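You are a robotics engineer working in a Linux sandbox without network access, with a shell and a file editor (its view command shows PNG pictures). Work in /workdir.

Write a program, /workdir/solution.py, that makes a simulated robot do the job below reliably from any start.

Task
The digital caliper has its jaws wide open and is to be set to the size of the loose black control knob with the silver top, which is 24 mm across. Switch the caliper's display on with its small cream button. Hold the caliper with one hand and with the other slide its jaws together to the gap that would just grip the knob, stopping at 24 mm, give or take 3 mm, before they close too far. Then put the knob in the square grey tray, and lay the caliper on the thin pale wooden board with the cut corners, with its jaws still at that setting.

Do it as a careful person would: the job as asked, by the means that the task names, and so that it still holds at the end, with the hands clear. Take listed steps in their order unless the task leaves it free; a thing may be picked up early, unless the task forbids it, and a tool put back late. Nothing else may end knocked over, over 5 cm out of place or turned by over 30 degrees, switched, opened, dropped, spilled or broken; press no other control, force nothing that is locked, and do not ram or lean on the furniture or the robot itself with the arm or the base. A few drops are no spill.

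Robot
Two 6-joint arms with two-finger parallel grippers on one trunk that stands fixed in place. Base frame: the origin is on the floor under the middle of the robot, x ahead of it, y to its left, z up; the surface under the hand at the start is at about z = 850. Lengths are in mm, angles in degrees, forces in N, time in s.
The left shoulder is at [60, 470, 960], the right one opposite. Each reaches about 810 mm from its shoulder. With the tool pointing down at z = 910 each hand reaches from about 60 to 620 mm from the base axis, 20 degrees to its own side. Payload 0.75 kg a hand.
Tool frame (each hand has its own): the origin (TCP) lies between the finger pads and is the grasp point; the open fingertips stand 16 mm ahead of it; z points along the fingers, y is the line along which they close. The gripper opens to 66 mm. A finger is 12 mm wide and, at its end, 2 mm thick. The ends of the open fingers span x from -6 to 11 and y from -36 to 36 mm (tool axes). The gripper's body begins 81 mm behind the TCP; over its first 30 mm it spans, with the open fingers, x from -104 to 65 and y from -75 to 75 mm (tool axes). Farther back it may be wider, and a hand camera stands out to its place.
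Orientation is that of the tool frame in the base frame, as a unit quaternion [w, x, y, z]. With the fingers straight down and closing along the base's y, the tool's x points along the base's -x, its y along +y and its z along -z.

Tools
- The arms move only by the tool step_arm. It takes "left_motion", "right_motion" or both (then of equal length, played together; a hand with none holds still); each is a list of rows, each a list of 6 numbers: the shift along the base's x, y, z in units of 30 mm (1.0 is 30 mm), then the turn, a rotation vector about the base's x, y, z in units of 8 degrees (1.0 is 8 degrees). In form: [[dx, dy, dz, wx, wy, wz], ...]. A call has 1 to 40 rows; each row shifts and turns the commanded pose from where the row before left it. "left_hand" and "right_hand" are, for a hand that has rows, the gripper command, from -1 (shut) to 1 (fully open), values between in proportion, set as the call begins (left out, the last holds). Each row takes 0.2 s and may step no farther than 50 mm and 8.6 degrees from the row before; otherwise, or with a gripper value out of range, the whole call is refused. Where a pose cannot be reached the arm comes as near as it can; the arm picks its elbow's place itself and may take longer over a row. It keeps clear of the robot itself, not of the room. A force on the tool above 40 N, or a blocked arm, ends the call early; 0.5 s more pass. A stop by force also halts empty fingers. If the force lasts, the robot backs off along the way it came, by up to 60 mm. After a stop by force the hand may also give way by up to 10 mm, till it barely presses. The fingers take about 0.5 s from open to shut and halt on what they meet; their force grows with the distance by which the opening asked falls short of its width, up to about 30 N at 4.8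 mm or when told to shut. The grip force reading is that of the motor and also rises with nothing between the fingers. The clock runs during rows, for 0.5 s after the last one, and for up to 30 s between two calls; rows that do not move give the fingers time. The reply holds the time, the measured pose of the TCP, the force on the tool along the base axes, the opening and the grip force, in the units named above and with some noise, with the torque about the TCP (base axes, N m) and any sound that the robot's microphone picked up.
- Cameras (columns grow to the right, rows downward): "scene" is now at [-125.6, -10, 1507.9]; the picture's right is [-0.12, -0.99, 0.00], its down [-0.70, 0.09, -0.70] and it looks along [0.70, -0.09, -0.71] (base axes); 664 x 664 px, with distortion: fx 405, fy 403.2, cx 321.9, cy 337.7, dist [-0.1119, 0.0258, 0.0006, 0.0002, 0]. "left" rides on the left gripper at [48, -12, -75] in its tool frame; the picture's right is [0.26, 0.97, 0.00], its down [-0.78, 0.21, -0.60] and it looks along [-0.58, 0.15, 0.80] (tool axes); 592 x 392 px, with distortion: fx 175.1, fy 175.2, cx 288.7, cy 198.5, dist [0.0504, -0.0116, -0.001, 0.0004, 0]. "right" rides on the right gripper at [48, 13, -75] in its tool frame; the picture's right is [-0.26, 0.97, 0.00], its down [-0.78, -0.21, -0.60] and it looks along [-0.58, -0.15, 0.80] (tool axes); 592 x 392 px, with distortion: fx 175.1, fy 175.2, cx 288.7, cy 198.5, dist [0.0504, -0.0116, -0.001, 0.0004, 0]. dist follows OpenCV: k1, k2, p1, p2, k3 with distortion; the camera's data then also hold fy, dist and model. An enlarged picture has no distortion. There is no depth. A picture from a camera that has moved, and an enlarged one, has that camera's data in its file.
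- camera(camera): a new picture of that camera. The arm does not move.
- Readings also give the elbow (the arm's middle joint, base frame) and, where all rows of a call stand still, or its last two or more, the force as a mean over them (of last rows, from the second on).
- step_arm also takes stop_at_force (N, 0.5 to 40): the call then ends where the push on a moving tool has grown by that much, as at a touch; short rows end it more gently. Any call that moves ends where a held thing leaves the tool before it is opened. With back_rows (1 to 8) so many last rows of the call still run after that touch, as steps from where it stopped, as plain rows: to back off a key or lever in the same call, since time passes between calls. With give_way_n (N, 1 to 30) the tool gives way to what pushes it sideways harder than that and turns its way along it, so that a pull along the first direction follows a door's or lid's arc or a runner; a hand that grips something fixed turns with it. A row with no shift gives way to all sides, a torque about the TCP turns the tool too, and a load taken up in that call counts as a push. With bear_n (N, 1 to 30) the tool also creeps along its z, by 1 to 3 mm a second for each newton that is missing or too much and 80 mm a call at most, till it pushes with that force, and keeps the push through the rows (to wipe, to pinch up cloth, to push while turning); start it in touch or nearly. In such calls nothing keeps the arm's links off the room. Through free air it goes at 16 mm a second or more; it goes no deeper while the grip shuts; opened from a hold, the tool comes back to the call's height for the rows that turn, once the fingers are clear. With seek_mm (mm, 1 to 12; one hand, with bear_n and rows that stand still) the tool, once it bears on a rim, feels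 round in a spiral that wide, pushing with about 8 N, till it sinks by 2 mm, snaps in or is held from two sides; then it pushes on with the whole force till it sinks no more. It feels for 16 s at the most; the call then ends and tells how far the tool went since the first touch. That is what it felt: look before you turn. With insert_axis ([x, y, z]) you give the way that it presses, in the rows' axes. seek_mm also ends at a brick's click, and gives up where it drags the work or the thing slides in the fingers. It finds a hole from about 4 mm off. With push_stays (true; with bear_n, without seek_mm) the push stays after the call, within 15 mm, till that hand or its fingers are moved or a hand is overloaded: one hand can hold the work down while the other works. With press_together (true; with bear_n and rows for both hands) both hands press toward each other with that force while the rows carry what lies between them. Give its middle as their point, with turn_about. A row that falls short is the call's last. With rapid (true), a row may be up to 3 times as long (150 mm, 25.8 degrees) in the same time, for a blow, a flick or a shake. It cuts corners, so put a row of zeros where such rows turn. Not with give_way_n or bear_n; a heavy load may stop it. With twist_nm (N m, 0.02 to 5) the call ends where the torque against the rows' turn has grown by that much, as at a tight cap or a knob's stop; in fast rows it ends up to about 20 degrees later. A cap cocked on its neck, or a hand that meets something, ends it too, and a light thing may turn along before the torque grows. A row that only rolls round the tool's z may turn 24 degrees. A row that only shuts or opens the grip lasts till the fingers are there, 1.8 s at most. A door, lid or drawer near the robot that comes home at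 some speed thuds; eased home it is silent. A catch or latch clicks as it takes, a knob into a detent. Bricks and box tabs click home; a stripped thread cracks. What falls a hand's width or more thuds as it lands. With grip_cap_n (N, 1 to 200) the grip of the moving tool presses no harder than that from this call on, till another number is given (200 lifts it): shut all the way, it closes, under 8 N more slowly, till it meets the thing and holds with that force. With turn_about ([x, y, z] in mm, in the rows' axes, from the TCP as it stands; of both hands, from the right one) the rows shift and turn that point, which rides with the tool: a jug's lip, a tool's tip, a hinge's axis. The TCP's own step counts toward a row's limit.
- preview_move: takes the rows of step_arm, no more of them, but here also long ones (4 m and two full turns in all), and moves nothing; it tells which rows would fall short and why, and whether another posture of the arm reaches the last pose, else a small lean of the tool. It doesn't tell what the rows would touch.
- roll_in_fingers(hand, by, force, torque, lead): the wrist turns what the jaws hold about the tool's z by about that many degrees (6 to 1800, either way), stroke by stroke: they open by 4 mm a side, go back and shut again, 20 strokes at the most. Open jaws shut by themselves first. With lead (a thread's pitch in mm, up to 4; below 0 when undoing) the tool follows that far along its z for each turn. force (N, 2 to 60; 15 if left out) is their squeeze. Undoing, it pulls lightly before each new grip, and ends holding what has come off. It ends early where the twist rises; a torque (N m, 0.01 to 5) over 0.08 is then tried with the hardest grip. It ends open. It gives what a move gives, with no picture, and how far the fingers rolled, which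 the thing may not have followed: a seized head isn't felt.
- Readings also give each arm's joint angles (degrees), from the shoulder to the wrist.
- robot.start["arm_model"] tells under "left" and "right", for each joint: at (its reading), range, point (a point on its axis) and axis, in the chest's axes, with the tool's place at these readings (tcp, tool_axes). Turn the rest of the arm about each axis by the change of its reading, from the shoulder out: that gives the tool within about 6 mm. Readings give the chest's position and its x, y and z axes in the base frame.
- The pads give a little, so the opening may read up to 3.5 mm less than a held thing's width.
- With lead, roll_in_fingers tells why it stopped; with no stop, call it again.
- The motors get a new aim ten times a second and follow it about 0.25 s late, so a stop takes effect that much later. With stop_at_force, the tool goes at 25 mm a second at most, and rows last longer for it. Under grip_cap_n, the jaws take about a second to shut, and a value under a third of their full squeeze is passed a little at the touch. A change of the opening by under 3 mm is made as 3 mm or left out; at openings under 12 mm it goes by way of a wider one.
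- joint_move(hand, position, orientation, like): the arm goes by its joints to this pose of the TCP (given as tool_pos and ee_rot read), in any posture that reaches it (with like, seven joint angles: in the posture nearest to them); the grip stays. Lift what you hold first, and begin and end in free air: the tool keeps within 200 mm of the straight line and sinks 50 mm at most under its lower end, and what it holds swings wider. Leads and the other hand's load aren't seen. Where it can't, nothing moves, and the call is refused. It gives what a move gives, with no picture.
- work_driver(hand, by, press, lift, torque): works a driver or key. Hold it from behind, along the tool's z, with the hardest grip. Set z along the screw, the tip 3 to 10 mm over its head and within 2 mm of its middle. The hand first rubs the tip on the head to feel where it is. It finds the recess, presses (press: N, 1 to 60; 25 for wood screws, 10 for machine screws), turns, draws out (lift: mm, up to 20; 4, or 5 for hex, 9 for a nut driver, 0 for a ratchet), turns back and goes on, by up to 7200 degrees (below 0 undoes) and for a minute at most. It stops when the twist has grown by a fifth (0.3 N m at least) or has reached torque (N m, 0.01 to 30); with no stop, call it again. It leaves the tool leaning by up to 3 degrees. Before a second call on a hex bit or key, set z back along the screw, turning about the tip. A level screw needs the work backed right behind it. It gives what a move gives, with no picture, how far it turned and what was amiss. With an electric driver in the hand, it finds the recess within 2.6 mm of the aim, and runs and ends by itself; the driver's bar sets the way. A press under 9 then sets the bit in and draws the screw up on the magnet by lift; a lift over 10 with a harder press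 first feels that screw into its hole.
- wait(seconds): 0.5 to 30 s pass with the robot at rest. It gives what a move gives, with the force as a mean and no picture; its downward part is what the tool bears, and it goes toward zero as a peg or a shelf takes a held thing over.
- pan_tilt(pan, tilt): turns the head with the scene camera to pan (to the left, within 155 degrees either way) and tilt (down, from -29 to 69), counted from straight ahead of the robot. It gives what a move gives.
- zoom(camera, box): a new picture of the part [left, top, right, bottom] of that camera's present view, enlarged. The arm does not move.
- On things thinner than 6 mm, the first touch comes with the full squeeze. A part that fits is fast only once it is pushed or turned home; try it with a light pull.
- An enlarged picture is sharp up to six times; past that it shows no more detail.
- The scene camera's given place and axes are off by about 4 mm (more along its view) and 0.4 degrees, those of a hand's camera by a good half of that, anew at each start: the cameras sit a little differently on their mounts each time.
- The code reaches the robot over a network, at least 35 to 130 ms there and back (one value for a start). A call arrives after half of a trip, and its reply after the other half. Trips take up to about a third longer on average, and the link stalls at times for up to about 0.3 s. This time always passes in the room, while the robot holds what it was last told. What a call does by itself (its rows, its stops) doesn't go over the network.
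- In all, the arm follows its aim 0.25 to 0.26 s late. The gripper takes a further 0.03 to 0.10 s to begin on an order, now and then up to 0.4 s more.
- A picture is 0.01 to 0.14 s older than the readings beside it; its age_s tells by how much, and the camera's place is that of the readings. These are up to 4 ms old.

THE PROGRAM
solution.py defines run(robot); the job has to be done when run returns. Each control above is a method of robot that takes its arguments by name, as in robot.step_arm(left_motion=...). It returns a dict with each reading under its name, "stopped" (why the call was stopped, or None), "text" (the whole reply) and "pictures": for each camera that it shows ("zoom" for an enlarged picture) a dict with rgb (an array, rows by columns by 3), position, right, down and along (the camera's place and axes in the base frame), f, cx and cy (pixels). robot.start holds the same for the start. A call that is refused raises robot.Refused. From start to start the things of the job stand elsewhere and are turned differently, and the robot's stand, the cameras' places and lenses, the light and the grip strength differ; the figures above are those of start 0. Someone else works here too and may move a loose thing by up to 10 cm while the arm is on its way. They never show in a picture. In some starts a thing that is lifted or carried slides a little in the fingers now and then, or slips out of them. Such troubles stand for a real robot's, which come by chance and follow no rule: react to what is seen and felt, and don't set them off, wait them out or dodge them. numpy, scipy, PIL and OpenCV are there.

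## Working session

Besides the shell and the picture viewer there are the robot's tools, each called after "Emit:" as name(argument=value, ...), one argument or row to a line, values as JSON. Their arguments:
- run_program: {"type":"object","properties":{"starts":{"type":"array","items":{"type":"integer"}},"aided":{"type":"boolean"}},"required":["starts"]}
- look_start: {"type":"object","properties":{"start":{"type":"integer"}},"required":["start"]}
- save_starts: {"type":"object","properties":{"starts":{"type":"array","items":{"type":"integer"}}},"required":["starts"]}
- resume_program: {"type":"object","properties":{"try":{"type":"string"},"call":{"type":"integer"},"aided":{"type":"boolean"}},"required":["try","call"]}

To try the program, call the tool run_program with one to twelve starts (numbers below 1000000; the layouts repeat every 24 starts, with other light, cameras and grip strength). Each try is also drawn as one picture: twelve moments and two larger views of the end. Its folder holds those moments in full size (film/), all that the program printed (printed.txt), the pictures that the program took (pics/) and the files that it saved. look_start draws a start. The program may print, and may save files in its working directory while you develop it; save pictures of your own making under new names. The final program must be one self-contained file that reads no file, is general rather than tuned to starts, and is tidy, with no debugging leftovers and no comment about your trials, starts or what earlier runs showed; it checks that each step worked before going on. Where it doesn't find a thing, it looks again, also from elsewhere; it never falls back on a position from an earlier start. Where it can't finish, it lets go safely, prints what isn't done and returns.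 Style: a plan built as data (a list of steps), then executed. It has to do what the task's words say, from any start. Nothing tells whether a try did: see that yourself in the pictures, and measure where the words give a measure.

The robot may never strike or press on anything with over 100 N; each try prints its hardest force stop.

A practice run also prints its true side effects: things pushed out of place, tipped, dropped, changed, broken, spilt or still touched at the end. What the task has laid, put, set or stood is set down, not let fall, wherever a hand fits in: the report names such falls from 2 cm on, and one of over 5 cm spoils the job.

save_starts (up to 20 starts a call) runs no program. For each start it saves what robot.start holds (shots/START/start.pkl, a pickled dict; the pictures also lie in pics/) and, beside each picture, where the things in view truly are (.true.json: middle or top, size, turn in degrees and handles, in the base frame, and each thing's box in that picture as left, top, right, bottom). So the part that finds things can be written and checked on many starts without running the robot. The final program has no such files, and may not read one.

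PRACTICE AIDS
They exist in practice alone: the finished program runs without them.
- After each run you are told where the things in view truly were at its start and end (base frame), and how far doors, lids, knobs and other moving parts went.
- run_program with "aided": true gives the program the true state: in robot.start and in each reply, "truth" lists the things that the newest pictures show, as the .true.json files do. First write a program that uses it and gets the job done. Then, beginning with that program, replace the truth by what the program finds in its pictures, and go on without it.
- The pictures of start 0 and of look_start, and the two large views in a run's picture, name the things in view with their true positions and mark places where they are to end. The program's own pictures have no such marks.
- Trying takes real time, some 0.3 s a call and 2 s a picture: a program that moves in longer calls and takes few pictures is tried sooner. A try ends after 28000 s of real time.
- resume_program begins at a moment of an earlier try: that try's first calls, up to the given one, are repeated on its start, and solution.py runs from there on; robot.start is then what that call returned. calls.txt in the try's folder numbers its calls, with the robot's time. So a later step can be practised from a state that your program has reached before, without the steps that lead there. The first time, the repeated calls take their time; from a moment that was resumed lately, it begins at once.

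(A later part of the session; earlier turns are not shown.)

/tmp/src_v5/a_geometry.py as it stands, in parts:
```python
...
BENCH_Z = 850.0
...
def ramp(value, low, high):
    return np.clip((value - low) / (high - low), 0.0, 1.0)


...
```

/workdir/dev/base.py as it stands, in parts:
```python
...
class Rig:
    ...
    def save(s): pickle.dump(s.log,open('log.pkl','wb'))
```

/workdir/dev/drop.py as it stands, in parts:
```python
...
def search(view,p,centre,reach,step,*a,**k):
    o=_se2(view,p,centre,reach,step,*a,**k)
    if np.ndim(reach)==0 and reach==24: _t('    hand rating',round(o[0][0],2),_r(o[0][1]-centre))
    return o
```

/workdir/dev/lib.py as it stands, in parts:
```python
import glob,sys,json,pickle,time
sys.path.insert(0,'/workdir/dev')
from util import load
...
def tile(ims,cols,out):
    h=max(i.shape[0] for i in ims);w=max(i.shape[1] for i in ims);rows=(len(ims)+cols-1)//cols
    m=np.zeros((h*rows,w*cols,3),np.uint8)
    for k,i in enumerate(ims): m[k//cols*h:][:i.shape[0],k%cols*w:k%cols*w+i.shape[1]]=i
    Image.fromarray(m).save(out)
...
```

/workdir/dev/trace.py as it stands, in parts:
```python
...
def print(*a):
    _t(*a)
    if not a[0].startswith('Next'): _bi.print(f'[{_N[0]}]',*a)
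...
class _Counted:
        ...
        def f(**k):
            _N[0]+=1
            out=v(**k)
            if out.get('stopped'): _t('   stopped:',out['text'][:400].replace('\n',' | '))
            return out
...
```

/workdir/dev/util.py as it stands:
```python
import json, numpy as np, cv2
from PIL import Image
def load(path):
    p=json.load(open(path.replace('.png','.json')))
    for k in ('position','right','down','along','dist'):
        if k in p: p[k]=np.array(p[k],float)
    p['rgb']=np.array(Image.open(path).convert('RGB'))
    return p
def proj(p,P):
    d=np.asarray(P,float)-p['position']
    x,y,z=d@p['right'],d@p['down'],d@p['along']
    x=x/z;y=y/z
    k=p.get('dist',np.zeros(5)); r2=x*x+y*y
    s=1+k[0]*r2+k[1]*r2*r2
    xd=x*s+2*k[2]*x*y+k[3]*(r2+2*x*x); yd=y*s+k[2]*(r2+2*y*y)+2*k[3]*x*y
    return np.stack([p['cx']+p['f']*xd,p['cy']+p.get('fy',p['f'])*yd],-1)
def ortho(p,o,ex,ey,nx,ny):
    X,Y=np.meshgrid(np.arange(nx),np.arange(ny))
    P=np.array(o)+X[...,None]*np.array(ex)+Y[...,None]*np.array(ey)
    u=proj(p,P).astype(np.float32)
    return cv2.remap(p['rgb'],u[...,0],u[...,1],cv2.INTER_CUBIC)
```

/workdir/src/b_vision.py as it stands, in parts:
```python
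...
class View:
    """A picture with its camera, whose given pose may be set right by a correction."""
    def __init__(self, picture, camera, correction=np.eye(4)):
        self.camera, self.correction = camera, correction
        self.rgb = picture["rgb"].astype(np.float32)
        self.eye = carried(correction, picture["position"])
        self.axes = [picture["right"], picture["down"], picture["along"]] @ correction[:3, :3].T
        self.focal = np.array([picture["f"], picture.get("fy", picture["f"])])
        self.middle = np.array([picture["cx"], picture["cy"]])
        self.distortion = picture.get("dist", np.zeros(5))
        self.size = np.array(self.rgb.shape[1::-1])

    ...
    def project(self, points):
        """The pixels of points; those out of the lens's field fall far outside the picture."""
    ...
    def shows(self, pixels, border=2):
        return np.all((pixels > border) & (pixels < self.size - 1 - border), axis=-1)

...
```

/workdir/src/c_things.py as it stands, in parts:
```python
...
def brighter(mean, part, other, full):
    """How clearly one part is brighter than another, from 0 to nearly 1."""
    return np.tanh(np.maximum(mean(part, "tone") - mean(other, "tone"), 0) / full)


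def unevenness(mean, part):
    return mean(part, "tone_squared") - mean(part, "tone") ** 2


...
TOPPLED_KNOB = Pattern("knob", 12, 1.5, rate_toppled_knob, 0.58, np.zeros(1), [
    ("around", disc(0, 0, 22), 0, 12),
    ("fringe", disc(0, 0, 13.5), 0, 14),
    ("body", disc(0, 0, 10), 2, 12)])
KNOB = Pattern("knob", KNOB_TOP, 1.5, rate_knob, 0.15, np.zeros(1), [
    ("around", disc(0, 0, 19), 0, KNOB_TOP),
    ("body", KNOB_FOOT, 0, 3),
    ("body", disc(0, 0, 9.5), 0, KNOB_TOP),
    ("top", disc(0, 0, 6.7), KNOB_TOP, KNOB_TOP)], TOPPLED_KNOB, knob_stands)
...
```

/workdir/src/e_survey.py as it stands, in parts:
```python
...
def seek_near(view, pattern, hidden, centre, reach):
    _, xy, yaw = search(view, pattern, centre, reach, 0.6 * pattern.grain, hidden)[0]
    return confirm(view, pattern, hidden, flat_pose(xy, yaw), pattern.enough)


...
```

Emit:
run_program(
  starts=[24,2,4,14,3,16,9,21],
  aided=true,
)

```text
start 24: the program ran to its end; ended at 284 s after 147 calls; force stops 0; side effects: spare knob tipped; spare knob was dropped, not set down; spare control knob was let fall 5 cm into its place; picture: runs/026_start24/film.png
truly, at the start (base frame, mm): digital caliper middle [347.0, -24.0, 853.0], turned -90.0 degrees; caliper slider middle [359.0, -20.0, 857.0], slid to 70.0 (shut 0.0, open 149.0); spare control knob middle [450.0, 100.0, 857.0], turned -90.0 degrees; grey tray top [480.0, 200.0, 854.0], turned -90.0 degrees; maple cover blank middle [291.0, -307.0, 854.0], turned 19.0 degrees; grey tray middle [480.0, 200.0, 862.0], turned -90.0 degrees; soldering jig middle [540.0, 20.0, 864.0], turned -75.0 degrees; pot nut spanner middle [480.0, 325.0, 851.0], turned -88.0 degrees; white guitar pick middle [528.0, 295.0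, 851.0], turned -86.0 degrees; orange guitar pick middle [528.0, 335.0, 851.0], turned -122.0 degrees
truly, at the end (base frame, mm): caliper power button middle [350.0, -22.0, 864.0], slid to -0.0 (shut 0.0, open 1.0); digital caliper middle [347.0, -24.0, 853.0], turned -90.0 degrees; caliper slider middle [359.0, -20.0, 857.0], slid to 70.0 (shut 0.0, open 149.0); spare control knob middle [455.0, 179.0, 861.0], turned -64.0 degrees; grey tray top [480.0, 200.0, 854.0], turned -90.0 degrees; maple cover blank middle [291.0, -307.0, 854.0], turned 19.0 degrees; spare guitar neck middle [505.0, -453.0, 863.0], turned -90.0 degrees; pot nut spanner middle [480.0, 325.0, 851.0], turned -88.0 degrees; brass wire brush middle [532.0, 519.0, 862.0], turned -98.0 degrees; orange guitar pick middle [528.0, 335.0, 851.0], turned -122.0 degrees; white guitar pick middle [528.0, 295.0, 851.0], turned -86.0 degrees; kitchen scale tare button middle [594.0, -425.0, 869.0], slid to -0.0 (shut 0.0, open 2.0); long fret stone middle [575.0, -535.0, 856.0], turned -86.0 degrees; grey tray middle [480.0, 200.0, 862.0], turned -90.0 degrees; yoghurt cup middle [584.0, 594.0, 877.0], turned -160.0 degrees; green screwdriver middle [568.0, -695.0, 858.0], turned -85.0 degrees
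truly, parts that move: caliper slider slides from 0 (shut) to 149 (open) mm: 70 at the start, 70 to 70 on the way, 70 at the end; kitchen scale tare button slides from 0 (shut) to 2 (open) mm: -0 at the start, -0 to -0 on the way, -0 at the end; caliper power button slides from 0 (shut) to 1 (open) mm: -0 at the start, -0 to -0 on the way, -0 at the end; amplifier volume knob turns from 0 (shut) to 300 (open) degrees: 0 at the start, 0 to 0 on the way, 0 at the end
drop mode 0
[24] Beginning again: dropped on purpose.
[39] Beginning again: the knob is not where it was.
[53] Beginning again: the knob is not where it was.
[67] Beginning again: the knob is not where it was.
[81] Beginning again: the knob is not where it was.
[95] Beginning again: the knob is not where it was.
[109] Beginning again: the knob is not where it was.
[123] Beginning again: the knob is not where it was.
[137] Beginning again: the knob is not where it was.
[147] Not done: stand the knob up if it has toppled.
calls 147 real 583

start 2: the program ran to its end; ended at 67 s after 31 calls; force stops 0; side effects: spare control knob was let fall 3 cm into its place; picture: runs/026_start2/film.png
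truly, at the start (base frame, mm): digital caliper middle [397.0, -24.0, 853.0], turned -90.0 degrees; caliper slider middle [409.0, -20.0, 857.0], slid to 70.0 (shut 0.0, open 149.0); spare control knob middle [500.0, 100.0, 857.0], turned -90.0 degrees; grey tray top [572.0, 193.0, 854.0], turned 97.0 degrees; maple cover blank middle [425.0, -248.0, 854.0], turned -121.0 degrees; grey tray middle [572.0, 193.0, 862.0], turned 97.0 degrees; soldering jig middle [590.0, 20.0, 864.0], turned -75.0 degrees; pot nut spanner middle [530.0, 325.0, 851.0], turned -88.0 degrees; white guitar pick middle [578.0, 295.0, 851.0], turned -86.0 degrees
truly, at the end (base frame, mm): digital caliper middle [397.0, -24.0, 853.0], turned -90.0 degrees; caliper slider middle [409.0, -20.0, 857.0], slid to 70.0 (shut 0.0, open 149.0); spare control knob middle [565.0, 176.0, 861.0], turned -125.0 degrees; grey tray top [572.0, 193.0, 854.0], turned 97.0 degrees; maple cover blank middle [425.0, -248.0, 854.0], turned -121.0 degrees; spare guitar neck middle [555.0, -453.0, 863.0], turned -90.0 degrees; pot nut spanner middle [530.0, 325.0, 851.0], turned -88.0 degrees; brass wire brush middle [582.0, 519.0, 862.0], turned -98.0 degrees; orange guitar pick middle [578.0, 335.0, 851.0], turned -122.0 degrees; white guitar pick middle [578.0, 295.0, 851.0], turned -86.0 degrees; long fret stone middle [625.0, -535.0, 856.0], turned -86.0 degrees; kitchen scale tare button middle [644.0, -425.0, 869.0], slid to -0.0 (shut 0.0, open 2.0); plastic template middle [359.0, 660.0, 731.0], turned -90.0 degrees; yoghurt cup middle [634.0, 594.0, 877.0], turned -160.0 degrees; grey tray middle [572.0, 193.0, 862.0], turned 97.0 degrees; green screwdriver middle [618.0, -695.0, 858.0], turned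 -85.0 degrees
truly, parts that move: caliper slider slides from 0 (shut) to 149 (open) mm: 70 at the start, 70 to 70 on the way, 70 at the end; filter pointer knob turns from 0 (shut) to 150 (open) degrees: 135 at the start, 135 to 135 on the way, 135 at the end; caliper power button slides from 0 (shut) to 1 (open) mm: -0 at the start, -0 to -0 on the way, -0 at the end; amplifier volume knob turns from 0 (shut) to 300 (open) degrees: 0 at the start, 0 to 0 on the way, 0 at the end; kitchen scale tare button slides from 0 (shut) to 2 (open) mm: -0 at the start, -0 to -0 on the way, -0 at the end
drop mode 0
[25] Beginning again: dropped on purpose.
[31] The job is done.
calls 31 real 124

start 4: the program ran to its end; ended at 362 s after 229 calls; force stops 0; side effects: spare knob tipped; picture: runs/026_start4/film.png
truly, at the start (base frame, mm): digital caliper middle [397.0, -24.0, 853.0], turned -90.0 degrees; caliper slider middle [409.0, -20.0, 857.0], slid to 70.0 (shut 0.0, open 149.0); spare control knob middle [500.0, 100.0, 857.0], turned -90.0 degrees; grey tray top [548.0, 196.0, 854.0], turned 8.0 degrees; maple cover blank middle [341.0, -304.0, 854.0], turned 147.0 degrees; grey tray middle [548.0, 196.0, 862.0], turned 8.0 degrees; pot nut spanner middle [530.0, 325.0, 851.0], turned -88.0 degrees; soldering jig middle [590.0, 20.0, 864.0], turned -75.0 degrees; white guitar pick middle [578.0, 295.0, 851.0], turned -86.0 degrees
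truly, at the end (base frame, mm): caliper power button middle [400.0, -22.0, 864.0], slid to -0.0 (shut 0.0, open 1.0); digital caliper middle [397.0, -24.0, 853.0], turned -90.0 degrees; caliper slider middle [409.0, -20.0, 857.0], slid to 70.0 (shut 0.0, open 149.0); spare control knob middle [342.0, 168.0, 857.0], turned 36.0 degrees; grey tray top [547.0, 202.0, 854.0], turned 7.0 degrees; maple cover blank middle [341.0, -304.0, 854.0], turned 147.0 degrees; spare guitar neck middle [555.0, -453.0, 863.0], turned -90.0 degrees; pot nut spanner middle [530.0, 325.0, 851.0], turned -88.0 degrees; brass wire brush middle [582.0, 519.0, 862.0], turned -98.0 degrees; orange guitar pick middle [578.0, 335.0, 851.0], turned -122.0 degrees; white guitar pick middle [578.0, 295.0, 851.0], turned -86.0 degrees; long fret stone middle [625.0, -535.0, 856.0], turned -86.0 degrees; kitchen scale tare button middle [644.0, -425.0, 869.0], slid to -0.0 (shut 0.0, open 2.0); plastic template middle [359.0, 660.0, 731.0], turned -90.0 degrees; grey tray middle [547.0, 202.0, 862.0], turned 7.0 degrees; yoghurt cup middle [634.0, 594.0, 877.0], turned -160.0 degrees
truly, parts that move: caliper slider slides from 0 (shut) to 149 (open) mm: 70 at the start, 70 to 70 on the way, 70 at the end; caliper power button slides from 0 (shut) to 1 (open) mm: -0 at the start, -0 to -0 on the way, -0 at the end; amplifier volume knob turns from 0 (shut) to 300 (open) degrees: 0 at the start, 0 to 0 on the way, 0 at the end; kitchen scale tare button slides from 0 (shut) to 2 (open) mm: -0 at the start, -0 to -0 on the way, -0 at the end; filter pointer knob turns from 0 (shut) to 150 (open) degrees: 135 at the start, 135 to 135 on the way, 135 at the end
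drop mode 0
[23] Beginning again: dropped on purpose.
[102] Beginning again: the knob is not where it was.
[115] Beginning again: the knob is not where it was.
[128] Beginning again: the knob is not where it was.
[141] Beginning again: the knob is not where it was.
[154] Beginning again: the knob is not where it was.
[167] Beginning again: the knob is not where it was.
[180] Beginning again: the knob is not where it was.
[193] Beginning again: the knob is not where it was.
[206] Beginning again: the knob is not where it was.
[219] Beginning again: the knob is not where it was.
[229] Not done: stand the knob up if it has toppled; put the knob in the tray.
calls 229 real 633

start 14: the program ran to its end; ended at 195 s after 111 calls; force stops 0; side effects: spare knob tipped; spare control knob was let fall 3 cm into its place; picture: runs/026_start14/film.png
truly, at the start (base frame, mm): digital caliper middle [389.0, -23.0, 853.0], turned -118.0 degrees; caliper slider middle [400.0, -25.0, 857.0], slid to 70.0 (shut 0.0, open 149.0); spare control knob middle [504.0, 108.0, 857.0], turned -160.0 degrees; grey tray top [587.0, 148.0, 854.0], turned -88.0 degrees; maple cover blank middle [347.0, -283.0, 854.0], turned -149.0 degrees; grey tray middle [587.0, 148.0, 862.0], turned -88.0 degrees; soldering jig middle [590.0, 20.0, 864.0], turned -75.0 degrees; pot nut spanner middle [530.0, 325.0, 851.0], turned -88.0 degrees; white guitar pick middle [578.0, 295.0, 851.0], turned -86.0 degrees
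truly, at the end (base frame, mm): caliper power button middle [392.0, -23.0, 864.0], slid to -0.0 (shut 0.0, open 1.0); digital caliper middle [389.0, -23.0, 853.0], turned -118.0 degrees; caliper slider middle [400.0, -25.0, 857.0], slid to 70.0 (shut 0.0, open 149.0); spare control knob middle [606.0, 145.0, 864.0], turned 169.0 degrees; grey tray top [587.0, 148.0, 854.0], turned -88.0 degrees; maple cover blank middle [347.0, -283.0, 854.0], turned -149.0 degrees; spare guitar neck middle [555.0, -453.0, 863.0], turned -90.0 degrees; pot nut spanner middle [530.0, 325.0, 851.0], turned -88.0 degrees; brass wire brush middle [582.0, 519.0, 862.0], turned -98.0 degrees; orange guitar pick middle [578.0, 335.0, 851.0], turned -122.0 degrees; white guitar pick middle [578.0, 295.0, 851.0], turned -86.0 degrees; kitchen scale tare button middle [644.0, -425.0, 869.0], slid to -0.0 (shut 0.0, open 2.0); long fret stone middle [625.0, -535.0, 856.0], turned -86.0 degrees; plastic template middle [359.0, 660.0, 731.0], turned -90.0 degrees; yoghurt cup middle [634.0, 594.0, 877.0], turned -160.0 degrees; green screwdriver middle [618.0, -695.0, 858.0], turned -85.0 degrees
truly, parts that move: caliper slider slides from 0 (shut) to 149 (open) mm: 70 at the start, 70 to 70 on the way, 70 at the end; caliper power button slides from 0 (shut) to 1 (open) mm: -0 at the start, -0 to -0 on the way, -0 at the end; amplifier volume knob turns from 0 (shut) to 300 (open) degrees: 0 at the start, 0 to 0 on the way, 0 at the end; kitchen scale tare button slides from 0 (shut) to 2 (open) mm: -0 at the start, -0 to -0 on the way, -0 at the end
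drop mode 0
[28] Beginning again: dropped on purpose.
[40] Beginning again: no hand can bring the knob within reach.
[49] Beginning again: no hand can bring the knob within reach.
[58] Beginning again: no hand can bring the knob within reach.
[67] Beginning again: no hand can bring the knob within reach.
[76] Beginning again: no hand can bring the knob within reach.
[85] Beginning again: no hand can bring the knob within reach.
[94] Beginning again: no hand can bring the knob within reach.
[103] Beginning again: no hand can bring the knob within reach.
[111] Not done: stand the knob up if it has toppled.
calls 111 real 457

start 3: the program ran to its end; ended at 69 s after 32 calls; force stops 0; side effects: spare control knob was let fall 4 cm into its place; picture: runs/026_start3/film.png
truly, at the start (base frame, mm): digital caliper middle [341.0, -47.0, 853.0], turned -99.0 degrees; caliper slider middle [353.0, -45.0, 857.0], slid to 70.0 (shut 0.0, open 149.0); spare control knob middle [450.0, 50.0, 857.0], turned -90.0 degrees; grey tray top [475.0, 139.0, 854.0], turned -15.0 degrees; maple cover blank middle [264.0, -272.0, 854.0], turned 155.0 degrees; grey tray middle [475.0, 139.0, 862.0], turned -15.0 degrees; soldering jig middle [540.0, -30.0, 864.0], turned -75.0 degrees; pot nut spanner middle [480.0, 275.0, 851.0], turned -88.0 degrees; white guitar pick middle [528.0, 245.0, 851.0], turned -86.0 degrees; orange guitar pick middle [528.0, 285.0, 851.0], turned -122.0 degrees
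truly, at the end (base frame, mm): caliper power button middle [344.0, -46.0, 864.0], slid to -0.0 (shut 0.0, open 1.0); digital caliper middle [341.0, -47.0, 853.0], turned -99.0 degrees; caliper slider middle [353.0, -45.0, 857.0], slid to 70.0 (shut 0.0, open 149.0); spare control knob middle [471.0, 130.0, 861.0], turned -93.0 degrees; grey tray top [475.0, 139.0, 854.0], turned -15.0 degrees; maple cover blank middle [264.0, -272.0, 854.0], turned 155.0 degrees; spare guitar neck middle [505.0, -503.0, 863.0], turned -90.0 degrees; brass wire brush middle [532.0, 469.0, 862.0], turned -98.0 degrees; pot nut spanner middle [480.0, 275.0, 851.0], turned -88.0 degrees; orange guitar pick middle [528.0, 285.0, 851.0], turned -122.0 degrees; kitchen scale tare button middle [594.0, -475.0, 869.0], slid to -0.0 (shut 0.0, open 2.0); yoghurt cup middle [584.0, 544.0, 877.0], turned -160.0 degrees; white guitar pick middle [528.0, 245.0, 851.0], turned -86.0 degrees; plastic template middle [309.0, 610.0, 731.0], turned -90.0 degrees; long fret stone middle [575.0, -585.0, 856.0], turned -86.0 degrees; grey tray middle [475.0, 139.0, 862.0], turned -15.0 degrees
truly, parts that move: caliper slider slides from 0 (shut) to 149 (open) mm: 70 at the start, 70 to 70 on the way, 70 at the end; filter pointer knob turns from 0 (shut) to 150 (open) degrees: 135 at the start, 135 to 135 on the way, 135 at the end; bass tone knob turns from 0 (shut) to 300 (open) degrees: 250 at the start, 250 to 250 on the way, 250 at the end; caliper power button slides from 0 (shut) to 1 (open) mm: -0 at the start, -0 to -0 on the way, -0 at the end; amplifier power switch turns from -22 (shut) to 22 (open) degrees: -22 at the start, -22 to -22 on the way, -22 at the end; amplifier volume knob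 turns from 0 (shut) to 300 (open) degrees: 0 at the start, 0 to 0 on the way, 0 at the end; kitchen scale tare button slides from 0 (shut) to 2 (open) mm: -0 at the start, -0 to -0 on the way, -0 at the end
drop mode 0
[25] Beginning again: dropped on purpose.
[32] The job is done.
calls 32 real 138

start 16: the program ran to its end; ended at 439 s after 339 calls; force stops 0; side effects: spare knob tipped; picture: runs/026_start16/film.png
truly, at the start (base frame, mm): digital caliper middle [351.0, -69.0, 853.0], turned -71.0 degrees; caliper slider middle [360.0, -62.0, 857.0], slid to 70.0 (shut 0.0, open 149.0); spare control knob middle [464.0, 51.0, 857.0], turned -120.0 degrees; grey tray top [499.0, 138.0, 854.0], turned -8.0 degrees; maple cover blank middle [279.0, -294.0, 854.0], turned 44.0 degrees; grey tray middle [499.0, 138.0, 862.0], turned -8.0 degrees; soldering jig middle [540.0, -30.0, 864.0], turned -75.0 degrees; pot nut spanner middle [480.0, 275.0, 851.0], turned -88.0 degrees; white guitar pick middle [528.0, 245.0, 851.0], turned -85.0 degrees; orange guitar pick middle [528.0, 285.0, 851.0], turned -121.0 degrees; steel bridge plate middle [645.0, -40.0, 857.0], turned -98.0 degrees
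truly, at the end (base frame, mm): caliper power button middle [352.0, -67.0, 864.0], slid to -0.0 (shut 0.0, open 1.0); digital caliper middle [351.0, -69.0, 853.0], turned -71.0 degrees; caliper slider middle [360.0, -62.0, 857.0], slid to 70.0 (shut 0.0, open 149.0); spare control knob middle [338.0, 160.0, 857.0], turned -48.0 degrees; grey tray top [501.0, 136.0, 854.0], turned -9.0 degrees; maple cover blank middle [279.0, -294.0, 854.0], turned 44.0 degrees; spare guitar neck middle [505.0, -503.0, 863.0], turned -90.0 degrees; brass wire brush middle [532.0, 469.0, 862.0], turned -97.0 degrees; pot nut spanner middle [480.0, 275.0, 851.0], turned -88.0 degrees; kitchen scale tare button middle [594.0, -475.0, 869.0], slid to -0.0 (shut 0.0, open 2.0); orange guitar pick middle [528.0, 285.0, 851.0], turned -121.0 degrees; yoghurt cup middle [584.0, 545.0, 877.0], turned -160.0 degrees; long fret stone middle [575.0, -585.0, 856.0], turned -86.0 degrees; white guitar pick middle [528.0, 245.0, 851.0], turned -85.0 degrees; plastic template middle [308.0, 610.0, 731.0], turned -90.0 degrees; white plastic strip middle [278.0, 686.0, 730.0], turned -90.0 degrees
truly, parts that move: caliper slider slides from 0 (shut) to 149 (open) mm: 70 at the start, 70 to 70 on the way, 70 at the end; kitchen scale tare button slides from 0 (shut) to 2 (open) mm: -0 at the start, -0 to -0 on the way, -0 at the end; caliper power button slides from 0 (shut) to 1 (open) mm: -0 at the start, -0 to -0 on the way, -0 at the end; amplifier volume knob turns from 0 (shut) to 300 (open) degrees: 0 at the start, 0 to 0 on the way, 0 at the end; bass boost knob turns from 0 (shut) to 300 (open) degrees: 20 at the start, 20 to 20 on the way, 20 at the end
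drop mode 0
[24] Beginning again: dropped on purpose.
[39] Beginning again: the knob is not where it was.
[119] Beginning again: the knob is nowhere to be seen.
[141] Beginning again: the knob is nowhere to be seen.
[163] Beginning again: the knob is nowhere to be seen.
[185] Beginning again: the knob is nowhere to be seen.
[207] Beginning again: the knob is nowhere to be seen.
[229] Beginning again: the knob is nowhere to be seen.
[251] Beginning again: the knob is nowhere to be seen.
[273] Beginning again: the knob is nowhere to be seen.
[295] Beginning again: the knob is nowhere to be seen.
[317] Beginning again: the knob is nowhere to be seen.
[339] Beginning again: the knob is nowhere to be seen.
[339] Not done: stand the knob up if it has toppled; put the knob in the tray.
calls 339 real 783

start 9: the program ran to its end; ended at 245 s after 139 calls; force stops 0; side effects: spare knob tipped; picture: runs/026_start9/film.png
truly, at the start (base frame, mm): digital caliper middle [397.0, -24.0, 853.0], turned -90.0 degrees; caliper slider middle [409.0, -20.0, 857.0], slid to 70.0 (shut 0.0, open 149.0); spare control knob middle [497.0, 111.0, 857.0], turned 116.0 degrees; grey tray top [598.0, 165.0, 854.0], turned -72.0 degrees; maple cover blank middle [358.0, -245.0, 854.0], turned -111.0 degrees; soldering jig middle [590.0, 20.0, 864.0], turned -75.0 degrees; grey tray middle [598.0, 165.0, 862.0], turned -72.0 degrees; pot nut spanner middle [530.0, 325.0, 851.0], turned -88.0 degrees; white guitar pick middle [578.0, 295.0, 851.0], turned -86.0 degrees
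truly, at the end (base frame, mm): caliper power button middle [400.0, -22.0, 864.0], slid to -0.0 (shut 0.0, open 1.0); digital caliper middle [397.0, -24.0, 853.0], turned -90.0 degrees; caliper slider middle [409.0, -20.0, 857.0], slid to 70.0 (shut 0.0, open 149.0); spare control knob middle [640.0, 154.0, 861.0], turned -101.0 degrees; grey tray top [602.0, 165.0, 854.0], turned -72.0 degrees; maple cover blank middle [358.0, -245.0, 854.0], turned -111.0 degrees; spare guitar neck middle [555.0, -453.0, 863.0], turned -90.0 degrees; pot nut spanner middle [530.0, 325.0, 851.0], turned -88.0 degrees; brass wire brush middle [582.0, 519.0, 862.0], turned -98.0 degrees; orange guitar pick middle [578.0, 335.0, 851.0], turned -122.0 degrees; white guitar pick middle [578.0, 295.0, 851.0], turned -86.0 degrees; plastic template middle [359.0, 660.0, 731.0], turned -90.0 degrees; kitchen scale tare button middle [644.0, -425.0, 869.0], slid to -0.0 (shut 0.0, open 2.0); long fret stone middle [625.0, -535.0, 856.0], turned -86.0 degrees; yoghurt cup middle [634.0, 594.0, 877.0], turned -160.0 degrees; green screwdriver middle [618.0, -695.0, 858.0], turned -85.0 degrees
truly, parts that move: caliper slider slides from 0 (shut) to 149 (open) mm: 70 at the start, 70 to 70 on the way, 70 at the end; filter pointer knob turns from 0 (shut) to 150 (open) degrees: 135 at the start, 135 to 135 on the way, 135 at the end; caliper power button slides from 0 (shut) to 1 (open) mm: -0 at the start, -0 to -0 on the way, -0 at the end; amplifier power switch turns from -22 (shut) to 22 (open) degrees: -22 at the start, -22 to -22 on the way, -22 at the end; amplifier volume knob turns from 0 (shut) to 300 (open) degrees: 0 at the start, 0 to 0 on the way, 0 at the end; kitchen scale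 tare button slides from 0 (shut) to 2 (open) mm: -0 at the start, -0 to -0 on the way, -0 at the end
drop mode 0
[24] Beginning again: dropped on purpose.
[62] Beginning again: the left hand missed its grip.
[77] Beginning again: no hand can bring the knob within reach.
[86] Beginning again: no hand can bring the knob within reach.
[95] Beginning again: no hand can bring the knob within reach.
[104] Beginning again: no hand can bring the knob within reach.
[113] Beginning again: no hand can bring the knob within reach.
[122] Beginning again: no hand can bring the knob within reach.
[131] Beginning again: no hand can bring the knob within reach.
[139] Not done: stand the knob up if it has toppled.
calls 139 real 557

start 21: the program ran to its end; ended at 539 s after 348 calls; force stops 0; side effects: spare knob tipped; picture: runs/026_start21/film.png
truly, at the start (base frame, mm): digital caliper middle [370.0, -2.0, 853.0], turned -89.0 degrees; caliper slider middle [381.0, 2.0, 857.0], slid to 70.0 (shut 0.0, open 149.0); spare control knob middle [453.0, 81.0, 857.0], turned -89.0 degrees; grey tray top [544.0, 184.0, 854.0], turned 113.0 degrees; maple cover blank middle [392.0, -247.0, 854.0], turned -100.0 degrees; soldering jig middle [540.0, 20.0, 864.0], turned -75.0 degrees; grey tray middle [544.0, 184.0, 862.0], turned 113.0 degrees; pot nut spanner middle [480.0, 325.0, 851.0], turned -88.0 degrees; white guitar pick middle [528.0, 295.0, 851.0], turned -85.0 degrees; orange guitar pick middle [528.0, 335.0, 851.0], turned -121.0 degrees
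truly, at the end (base frame, mm): caliper power button middle [373.0, 0.0, 864.0], slid to -0.0 (shut 0.0, open 1.0); digital caliper middle [370.0, -2.0, 853.0], turned -89.0 degrees; caliper slider middle [381.0, 2.0, 857.0], slid to 70.0 (shut 0.0, open 149.0); spare control knob middle [548.0, 185.0, 861.0], turned -16.0 degrees; grey tray top [544.0, 185.0, 854.0], turned 113.0 degrees; maple cover blank middle [392.0, -247.0, 854.0], turned -100.0 degrees; spare guitar neck middle [505.0, -453.0, 863.0], turned -90.0 degrees; pot nut spanner middle [480.0, 325.0, 851.0], turned -88.0 degrees; brass wire brush middle [532.0, 519.0, 862.0], turned -97.0 degrees; orange guitar pick middle [528.0, 335.0, 851.0], turned -121.0 degrees; white guitar pick middle [528.0, 295.0, 851.0], turned -85.0 degrees; kitchen scale tare button middle [594.0, -425.0, 869.0], slid to -0.0 (shut 0.0, open 2.0); long fret stone middle [575.0, -535.0, 856.0], turned -86.0 degrees; yoghurt cup middle [584.0, 595.0, 877.0], turned -160.0 degrees; plastic template middle [308.0, 660.0, 731.0], turned -90.0 degrees; green screwdriver middle [568.0, -695.0, 858.0], turned -85.0 degrees
truly, parts that move: caliper slider slides from 0 (shut) to 149 (open) mm: 70 at the start, 70 to 70 on the way, 70 at the end; caliper power button slides from 0 (shut) to 1 (open) mm: -0 at the start, -0 to -0 on the way, -0 at the end; amplifier volume knob turns from 0 (shut) to 300 (open) degrees: 0 at the start, 0 to 0 on the way, 0 at the end; kitchen scale tare button slides from 0 (shut) to 2 (open) mm: -0 at the start, -0 to -0 on the way, -0 at the end; filter pointer knob turns from 0 (shut) to 150 (open) degrees: 135 at the start, 135 to 135 on the way, 135 at the end
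drop mode 0
[24] Beginning again: dropped on purpose.
[208] Beginning again: the knob is not where it was.
[222] Beginning again: the knob is not where it was.
[236] Beginning again: the knob is not where it was.
[250] Beginning again: the knob is not where it was.
[264] Beginning again: the knob is not where it was.
[348] Not done: stand the knob up if it has toppled.
calls 348 real 863
```

```bash
cd /workdir; for s in 24 4 16 21; do echo == $s; grep -E "hand rating|found knob|open_to 0|touched|Next|Begin" runs/026_start$s/trace.txt | head -40 | cut -c1-130; done
```

```text
== 24
 [6] found knob [449.5, 101.1] 0 scene 
Next: put the knob in the tray.
 [18] left open_to 0 -> 19.1 32.9 [451.1, 101.5, 870.6] [1.0, -2.0, 5.0]
Beginning again: dropped on purpose.
 [34] found knob [461.2, 181.0] 4 scene toppled
Next: stand the knob up if it has toppled.
    hand rating 0.08 [-23.2, -24.0]
Beginning again: the knob is not where it was.
 [48] found knob [461.2, 181.0] 4 scene toppled
Next: stand the knob up if it has toppled.
    hand rating 0.01 [-24.0, -5.2]
Beginning again: the knob is not where it was.
 [62] found knob [461.2, 181.0] 4 scene toppled
Next: stand the knob up if it has toppled.
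    hand rating 0.02 [-24.0, -24.0]
Beginning again: the knob is not where it was.
 [76] found knob [461.2, 181.0] 4 scene toppled
Next: stand the knob up if it has toppled.
    hand rating 0.05 [-23.2, -24.0]
Beginning again: the knob is not where it was.
 [90] found knob [461.2, 181.0] 4 scene toppled
Next: stand the knob up if it has toppled.
    hand rating 0.02 [-24.0, -24.0]
Beginning again: the knob is not where it was.
 [104] found knob [461.2, 181.0] 4 scene toppled
Next: stand the knob up if it has toppled.
    hand rating 0.03 [-24.0, -24.0]
Beginning again: the knob is not where it was.
 [118] found knob [461.2, 181.0] 4 scene toppled
Next: stand the knob up if it has toppled.
    hand rating 0.03 [-24.0, -24.0]
Beginning again: the knob is not where it was.
 [132] found knob [461.2, 181.0] 4 scene toppled
Next: stand the knob up if it has toppled.
    hand rating 0.04 [-24.0, -5.2]
Beginning again: the knob is not where it was.
 [147] found knob [461.2, 181.0] 4 scene toppled
== 4
 [6] found knob [497.5, 96.0] 0 scene 
Next: put the knob in the tray.
 [17] left open_to 0 -> 19.1 21.2 [498.4, 99.2, 871.4] [-5.0, 4.0, 4.0]
Beginning again: dropped on purpose.
 [33] found knob [562.2, 231.8] -4 scene toppled
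Next: stand the knob up if it has toppled.
    hand rating 0.78 [2.2, -2.2]
 [58] left touched err [-0.8, 0.0, -6.0] [0.1, -0.3, -0.3] F [6.0, -3.0, 11.0]
 [66] left open_to 0 -> 21.4 20.8 [564.3, 234.9, 867.6] [-4.0, 1.0, 5.0]
 [85] left touched err [0.6, -0.4, -3.9] [-0.2, -0.1, 0.2] F [-3.0, 2.0, 11.0]
 [98] found knob [339.0, 163.6] 2 scene toppled
Next: stand the knob up if it has toppled.
    hand rating 0.0 [-24.0, -24.0]
Beginning again: the knob is not where it was.
 [111] found knob [339.0, 162.8] 2 scene toppled
Next: stand the knob up if it has toppled.
    hand rating 0.0 [-24.0, -24.0]
Beginning again: the knob is not where it was.
 [124] found knob [339.0, 163.6] 2 scene toppled
Next: stand the knob up if it has toppled.
    hand rating 0.0 [-24.0, -24.0]
Beginning again: the knob is not where it was.
 [137] found knob [339.0, 162.8] 2 scene toppled
Next: stand the knob up if it has toppled.
    hand rating 0.0 [-24.0, -24.0]
Beginning again: the knob is not where it was.
 [150] found knob [339.0, 162.8] 4 scene toppled
Next: stand the knob up if it has toppled.
    hand rating 0.0 [-24.0, -24.0]
Beginning again: the knob is not where it was.
 [163] found knob [339.0, 163.0] 2 scene toppled
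Next: stand the knob up if it has toppled.
    hand rating 0.0 [-24.0, -24.0]
Beginning again: the knob is not where it was.
 [176] found knob [339.0, 163.0] 2 scene toppled
Next: stand the knob up if it has toppled.
    hand rating 0.0 [-24.0, -24.0]
Beginning again: the knob is not where it was.
 [190] found knob [339.0, 163.0] 2 scene toppled
Next: put the knob in the tray.
== 16
 [6] found knob [463.6, 48.0] 0 scene 
Next: put the knob in the tray.
 [18] left open_to 0 -> 20.6 32.8 [463.5, 50.9, 870.1] [-14.0, 12.0, 0.0]
Beginning again: dropped on purpose.
 [34] found knob [546.0, 164.8] -6 scene toppled
Next: stand the knob up if it has toppled.
    hand rating 0.2 [-24.0, 7.5]
Beginning again: the knob is not where it was.
 [48] found knob [483.1, 150.4] -2 scene toppled
Next: stand the knob up if it has toppled.
    hand rating 0.9 [0.0, 3.0]
 [71] left touched err [2.0, -1.5, -2.2] [0.2, -0.0, 0.2] F [15.0, -9.0, 14.0]
 [78] left open_to 0 -> 21.8 32.7 [485.8, 157.3, 873.1] [0.0, 1.0, 6.0]
 [92] left touched err [0.5, -0.7, -0.4] [-0.3, -0.3, 0.1] F [5.0, -4.0, 11.0]
Beginning again: the knob is nowhere to be seen.
Beginning again: the knob is nowhere to be seen.
Beginning again: the knob is nowhere to be seen.
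Beginning again: the knob is nowhere to be seen.
Beginning again: the knob is nowhere to be seen.
Beginning again: the knob is nowhere to be seen.
Beginning again: the knob is nowhere to be seen.
Beginning again: the knob is nowhere to be seen.
Beginning again: the knob is nowhere to be seen.
Beginning again: the knob is nowhere to be seen.
Beginning again: the knob is nowhere to be seen.
== 21
 [6] found knob [458.5, 80.1] 0 scene 
Next: put the knob in the tray.
 [18] left open_to 0 -> 20.7 33.1 [455.7, 85.5, 870.9] [-4.0, 4.0, 4.0]
Beginning again: dropped on purpose.
 [34] found knob [543.6, 222.0] -4 scene toppled
Next: stand the knob up if it has toppled.
    hand rating 0.84 [-3.8, 3.8]
 [49] left touched err [0.4, -0.9, 9.6] [-0.3, -0.1, 0.5] F [5.0, -2.0, 10.0]
 [57] left open_to 0 -> 20.7 33.4 [537.8, 231.0, 882.0] [-2.0, 0.0, 4.0]
 [66] left touched err [0.6, 0.3, 7.9] [0.2, 0.1, 0.2] F [-1.0, 2.0, 12.0]
 [79] found knob [346.1, 218.2] 4 scene toppled
Next: stand the knob up if it has toppled.
    hand rating 0.97 [-0.8, -3.8]
 [100] left touched err [0.5, 0.2, -2.3] [-0.2, 0.3, -0.1] F [6.0, 0.0, 10.0]
 [107] left open_to 0 -> 12.9 32.7 [349.6, 220.2, 868.1] [-0.0, 0.0, 6.0]
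 [126] left touched err [0.5, -0.6, -3.0] [-0.2, -0.2, -0.1] F [4.0, -5.0, 11.0]
 [138] found knob [352.4, 213.7] 4 scene toppled
Next: stand the knob up if it has toppled.
    hand rating 0.82 [-2.2, -6.0]
 [159] left touched err [0.6, -0.3, -2.3] [-0.6, 0.1, 0.2] F [13.0, -2.0, 13.0]
 [166] left open_to 0 -> 20.4 33.1 [355.4, 213.6, 867.4] [6.0, -2.0, 7.0]
 [192] left touched err [0.0, -0.3, -10.8] [0.5, -0.0, -0.1] F [-5.0, 4.0, 12.0]
 [204] found knob [359.8, 204.7] 6 scene toppled
Next: stand the knob up if it has toppled.
    hand rating 0.0 [-24.0, -24.0]
Beginning again: the knob is not where it was.
 [217] found knob [399.2, 168.7] -2 scene toppled
Next: stand the knob up if it has toppled.
    hand rating 0.0 [-24.0, -24.0]
Beginning again: the knob is not where it was.
 [231] found knob [399.2, 168.7] -2 scene toppled
Next: stand the knob up if it has toppled.
    hand rating 0.0 [-24.0, -24.0]
Beginning again: the knob is not where it was.
 [245] found knob [399.2, 168.7] -2 scene toppled
Next: stand the knob up if it has toppled.
    hand rating 0.0 [-24.0, -24.0]
Beginning again: the knob is not where it was.
 [259] found knob [399.2, 168.7] -2 scene toppled
Next: stand the knob up if it has toppled.
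```

```bash
cd /workdir; python3 - <<'EOF'
import glob
from PIL import Image
def last(s,k,i=-1): return sorted(glob.glob(f'runs/026_start{s}/pics/*_{k}.png'))[i]
fs=[last(24,'left'),last(4,'left'),last(21,'left',-6),last(16,'left',3)]
print(fs, [f[-12:] for f in sorted(glob.glob('runs/026_start16/pics/*.png'))][-32:])
ims=[Image.open(f).convert('RGB') for f in fs]
W=Image.new('RGB',(1184,784))
for k,i in enumerate(ims): W.paste(i,((k%2)*592,(k//2)*392))
W.save('/tmp/m.png')
EOF
```

```text
['runs/026_start24/pics/167_left.png', 'runs/026_start4/pics/251_left.png', 'runs/026_start21/pics/258_left.png', 'runs/026_start16/pics/051_left.png'] ['334_zoom.png', '335_zoom.png', '336_zoom.png', '337_zoom.png', '339_left.png', '340_zoom.png', '341_zoom.png', '342_zoom.png', '343_zoom.png', '46_right.png', '347_zoom.png', '349_zoom.png', '350_zoom.png', '351_zoom.png', '53_scene.png', '354_zoom.png', '355_zoom.png', '356_zoom.png', '357_zoom.png', '358_zoom.png', '359_zoom.png', '360_zoom.png', '362_left.png', '363_zoom.png', '364_zoom.png', '365_zoom.png', '366_zoom.png', '69_right.png', '370_zoom.png', '371_zoom.png', '372_zoom.png', '373_zoom.png']
```

View /tmp/m.png

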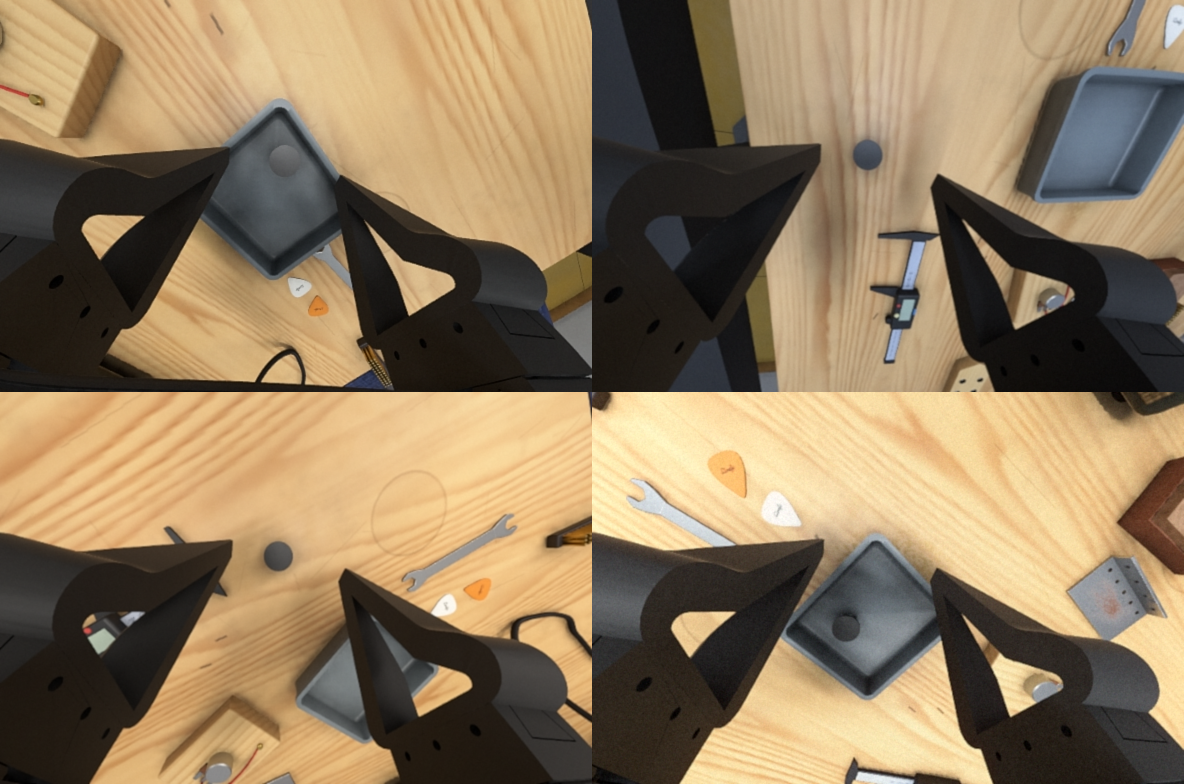

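```bash
cd /workdir; cat > /tmp/t6.py <<'EOF'
import sys; sys.path.insert(0,'/workdir/dev')
from lib import *
def r_con(mean): return brighter(mean,"around","body",0.45)*ramp(unevenness(mean,"around"),0.2,0.08)
C=replace(TOPPLED_KNOB,rate=r_con)
def feats(v,xy):
    return [search(v,replace(C,rate=fn),xy,0.1,0.75)[0][0] for fn in (lambda m:m('body','black')+1e-3, lambda m:m('body','light'), lambda m: unevenness(m,'around')+1e-3, lambda m:m('around','light'),lambda m:m('around','black')+1e-3)]
rows=[]
for run in sorted(glob.glob('/workdir/runs/02[4-6]_*')):
    seen=set()
    for f in sorted(glob.glob(run+'/pics/*_zoom.png')):
        p=load(f)
        if p['position'][2]<1400: continue
        v=View(p,'scene')
        d=np.r_[(v.size/2-v.middle)/v.focal,1]@v.axes; c=v.eye+d*(BENCH_Z-v.eye[2])/d[2]
        if c[1]<50 or tuple((c/10).round()) in seen: continue
        seen.add(tuple((c/10).round()))
        for r,xy,_ in search(v,C,np.array([max(c[0],410),c[1]]),180,1.0,count=3):
            u=v.project(np.r_[xy,862]).astype(int); key=tuple((xy/12).round())
            if r>0.5 and v.shows(u,45) and key not in seen and not seek_near(v,KNOB,(),xy,15):
                seen.add(key)
                rows.append((r,feats(v,xy),xy,f,v.rgb[u[1]-40:u[1]+40,u[0]-40:u[0]+40].astype(np.uint8)))
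pickle.dump(rows,open('/tmp/rows.pkl','wb'))
rows.sort(key=lambda x:-x[0]); print(len(rows))
ims=[]
for r,ft,xy,f,im in rows[:84]:
    im=cv2.resize(im,(120,120)); cv2.putText(im,f'{r:.2f} b{ft[0]:.2f} l{ft[1]:.2f}',(1,11),0,.38,(255,255,0),1); cv2.putText(im,f'u{ft[2]:.2f} a{ft[3]:.2f} k{ft[4]:.2f}',(1,116),0,.38,(255,255,0),1); ims.append(im)
tile(ims,12,'/tmp/m.png')
EOF
time python3 /tmp/t6.py
```

```text
111
real	0m42.960s
user	0m41.914s
sys	0m1.121s
```

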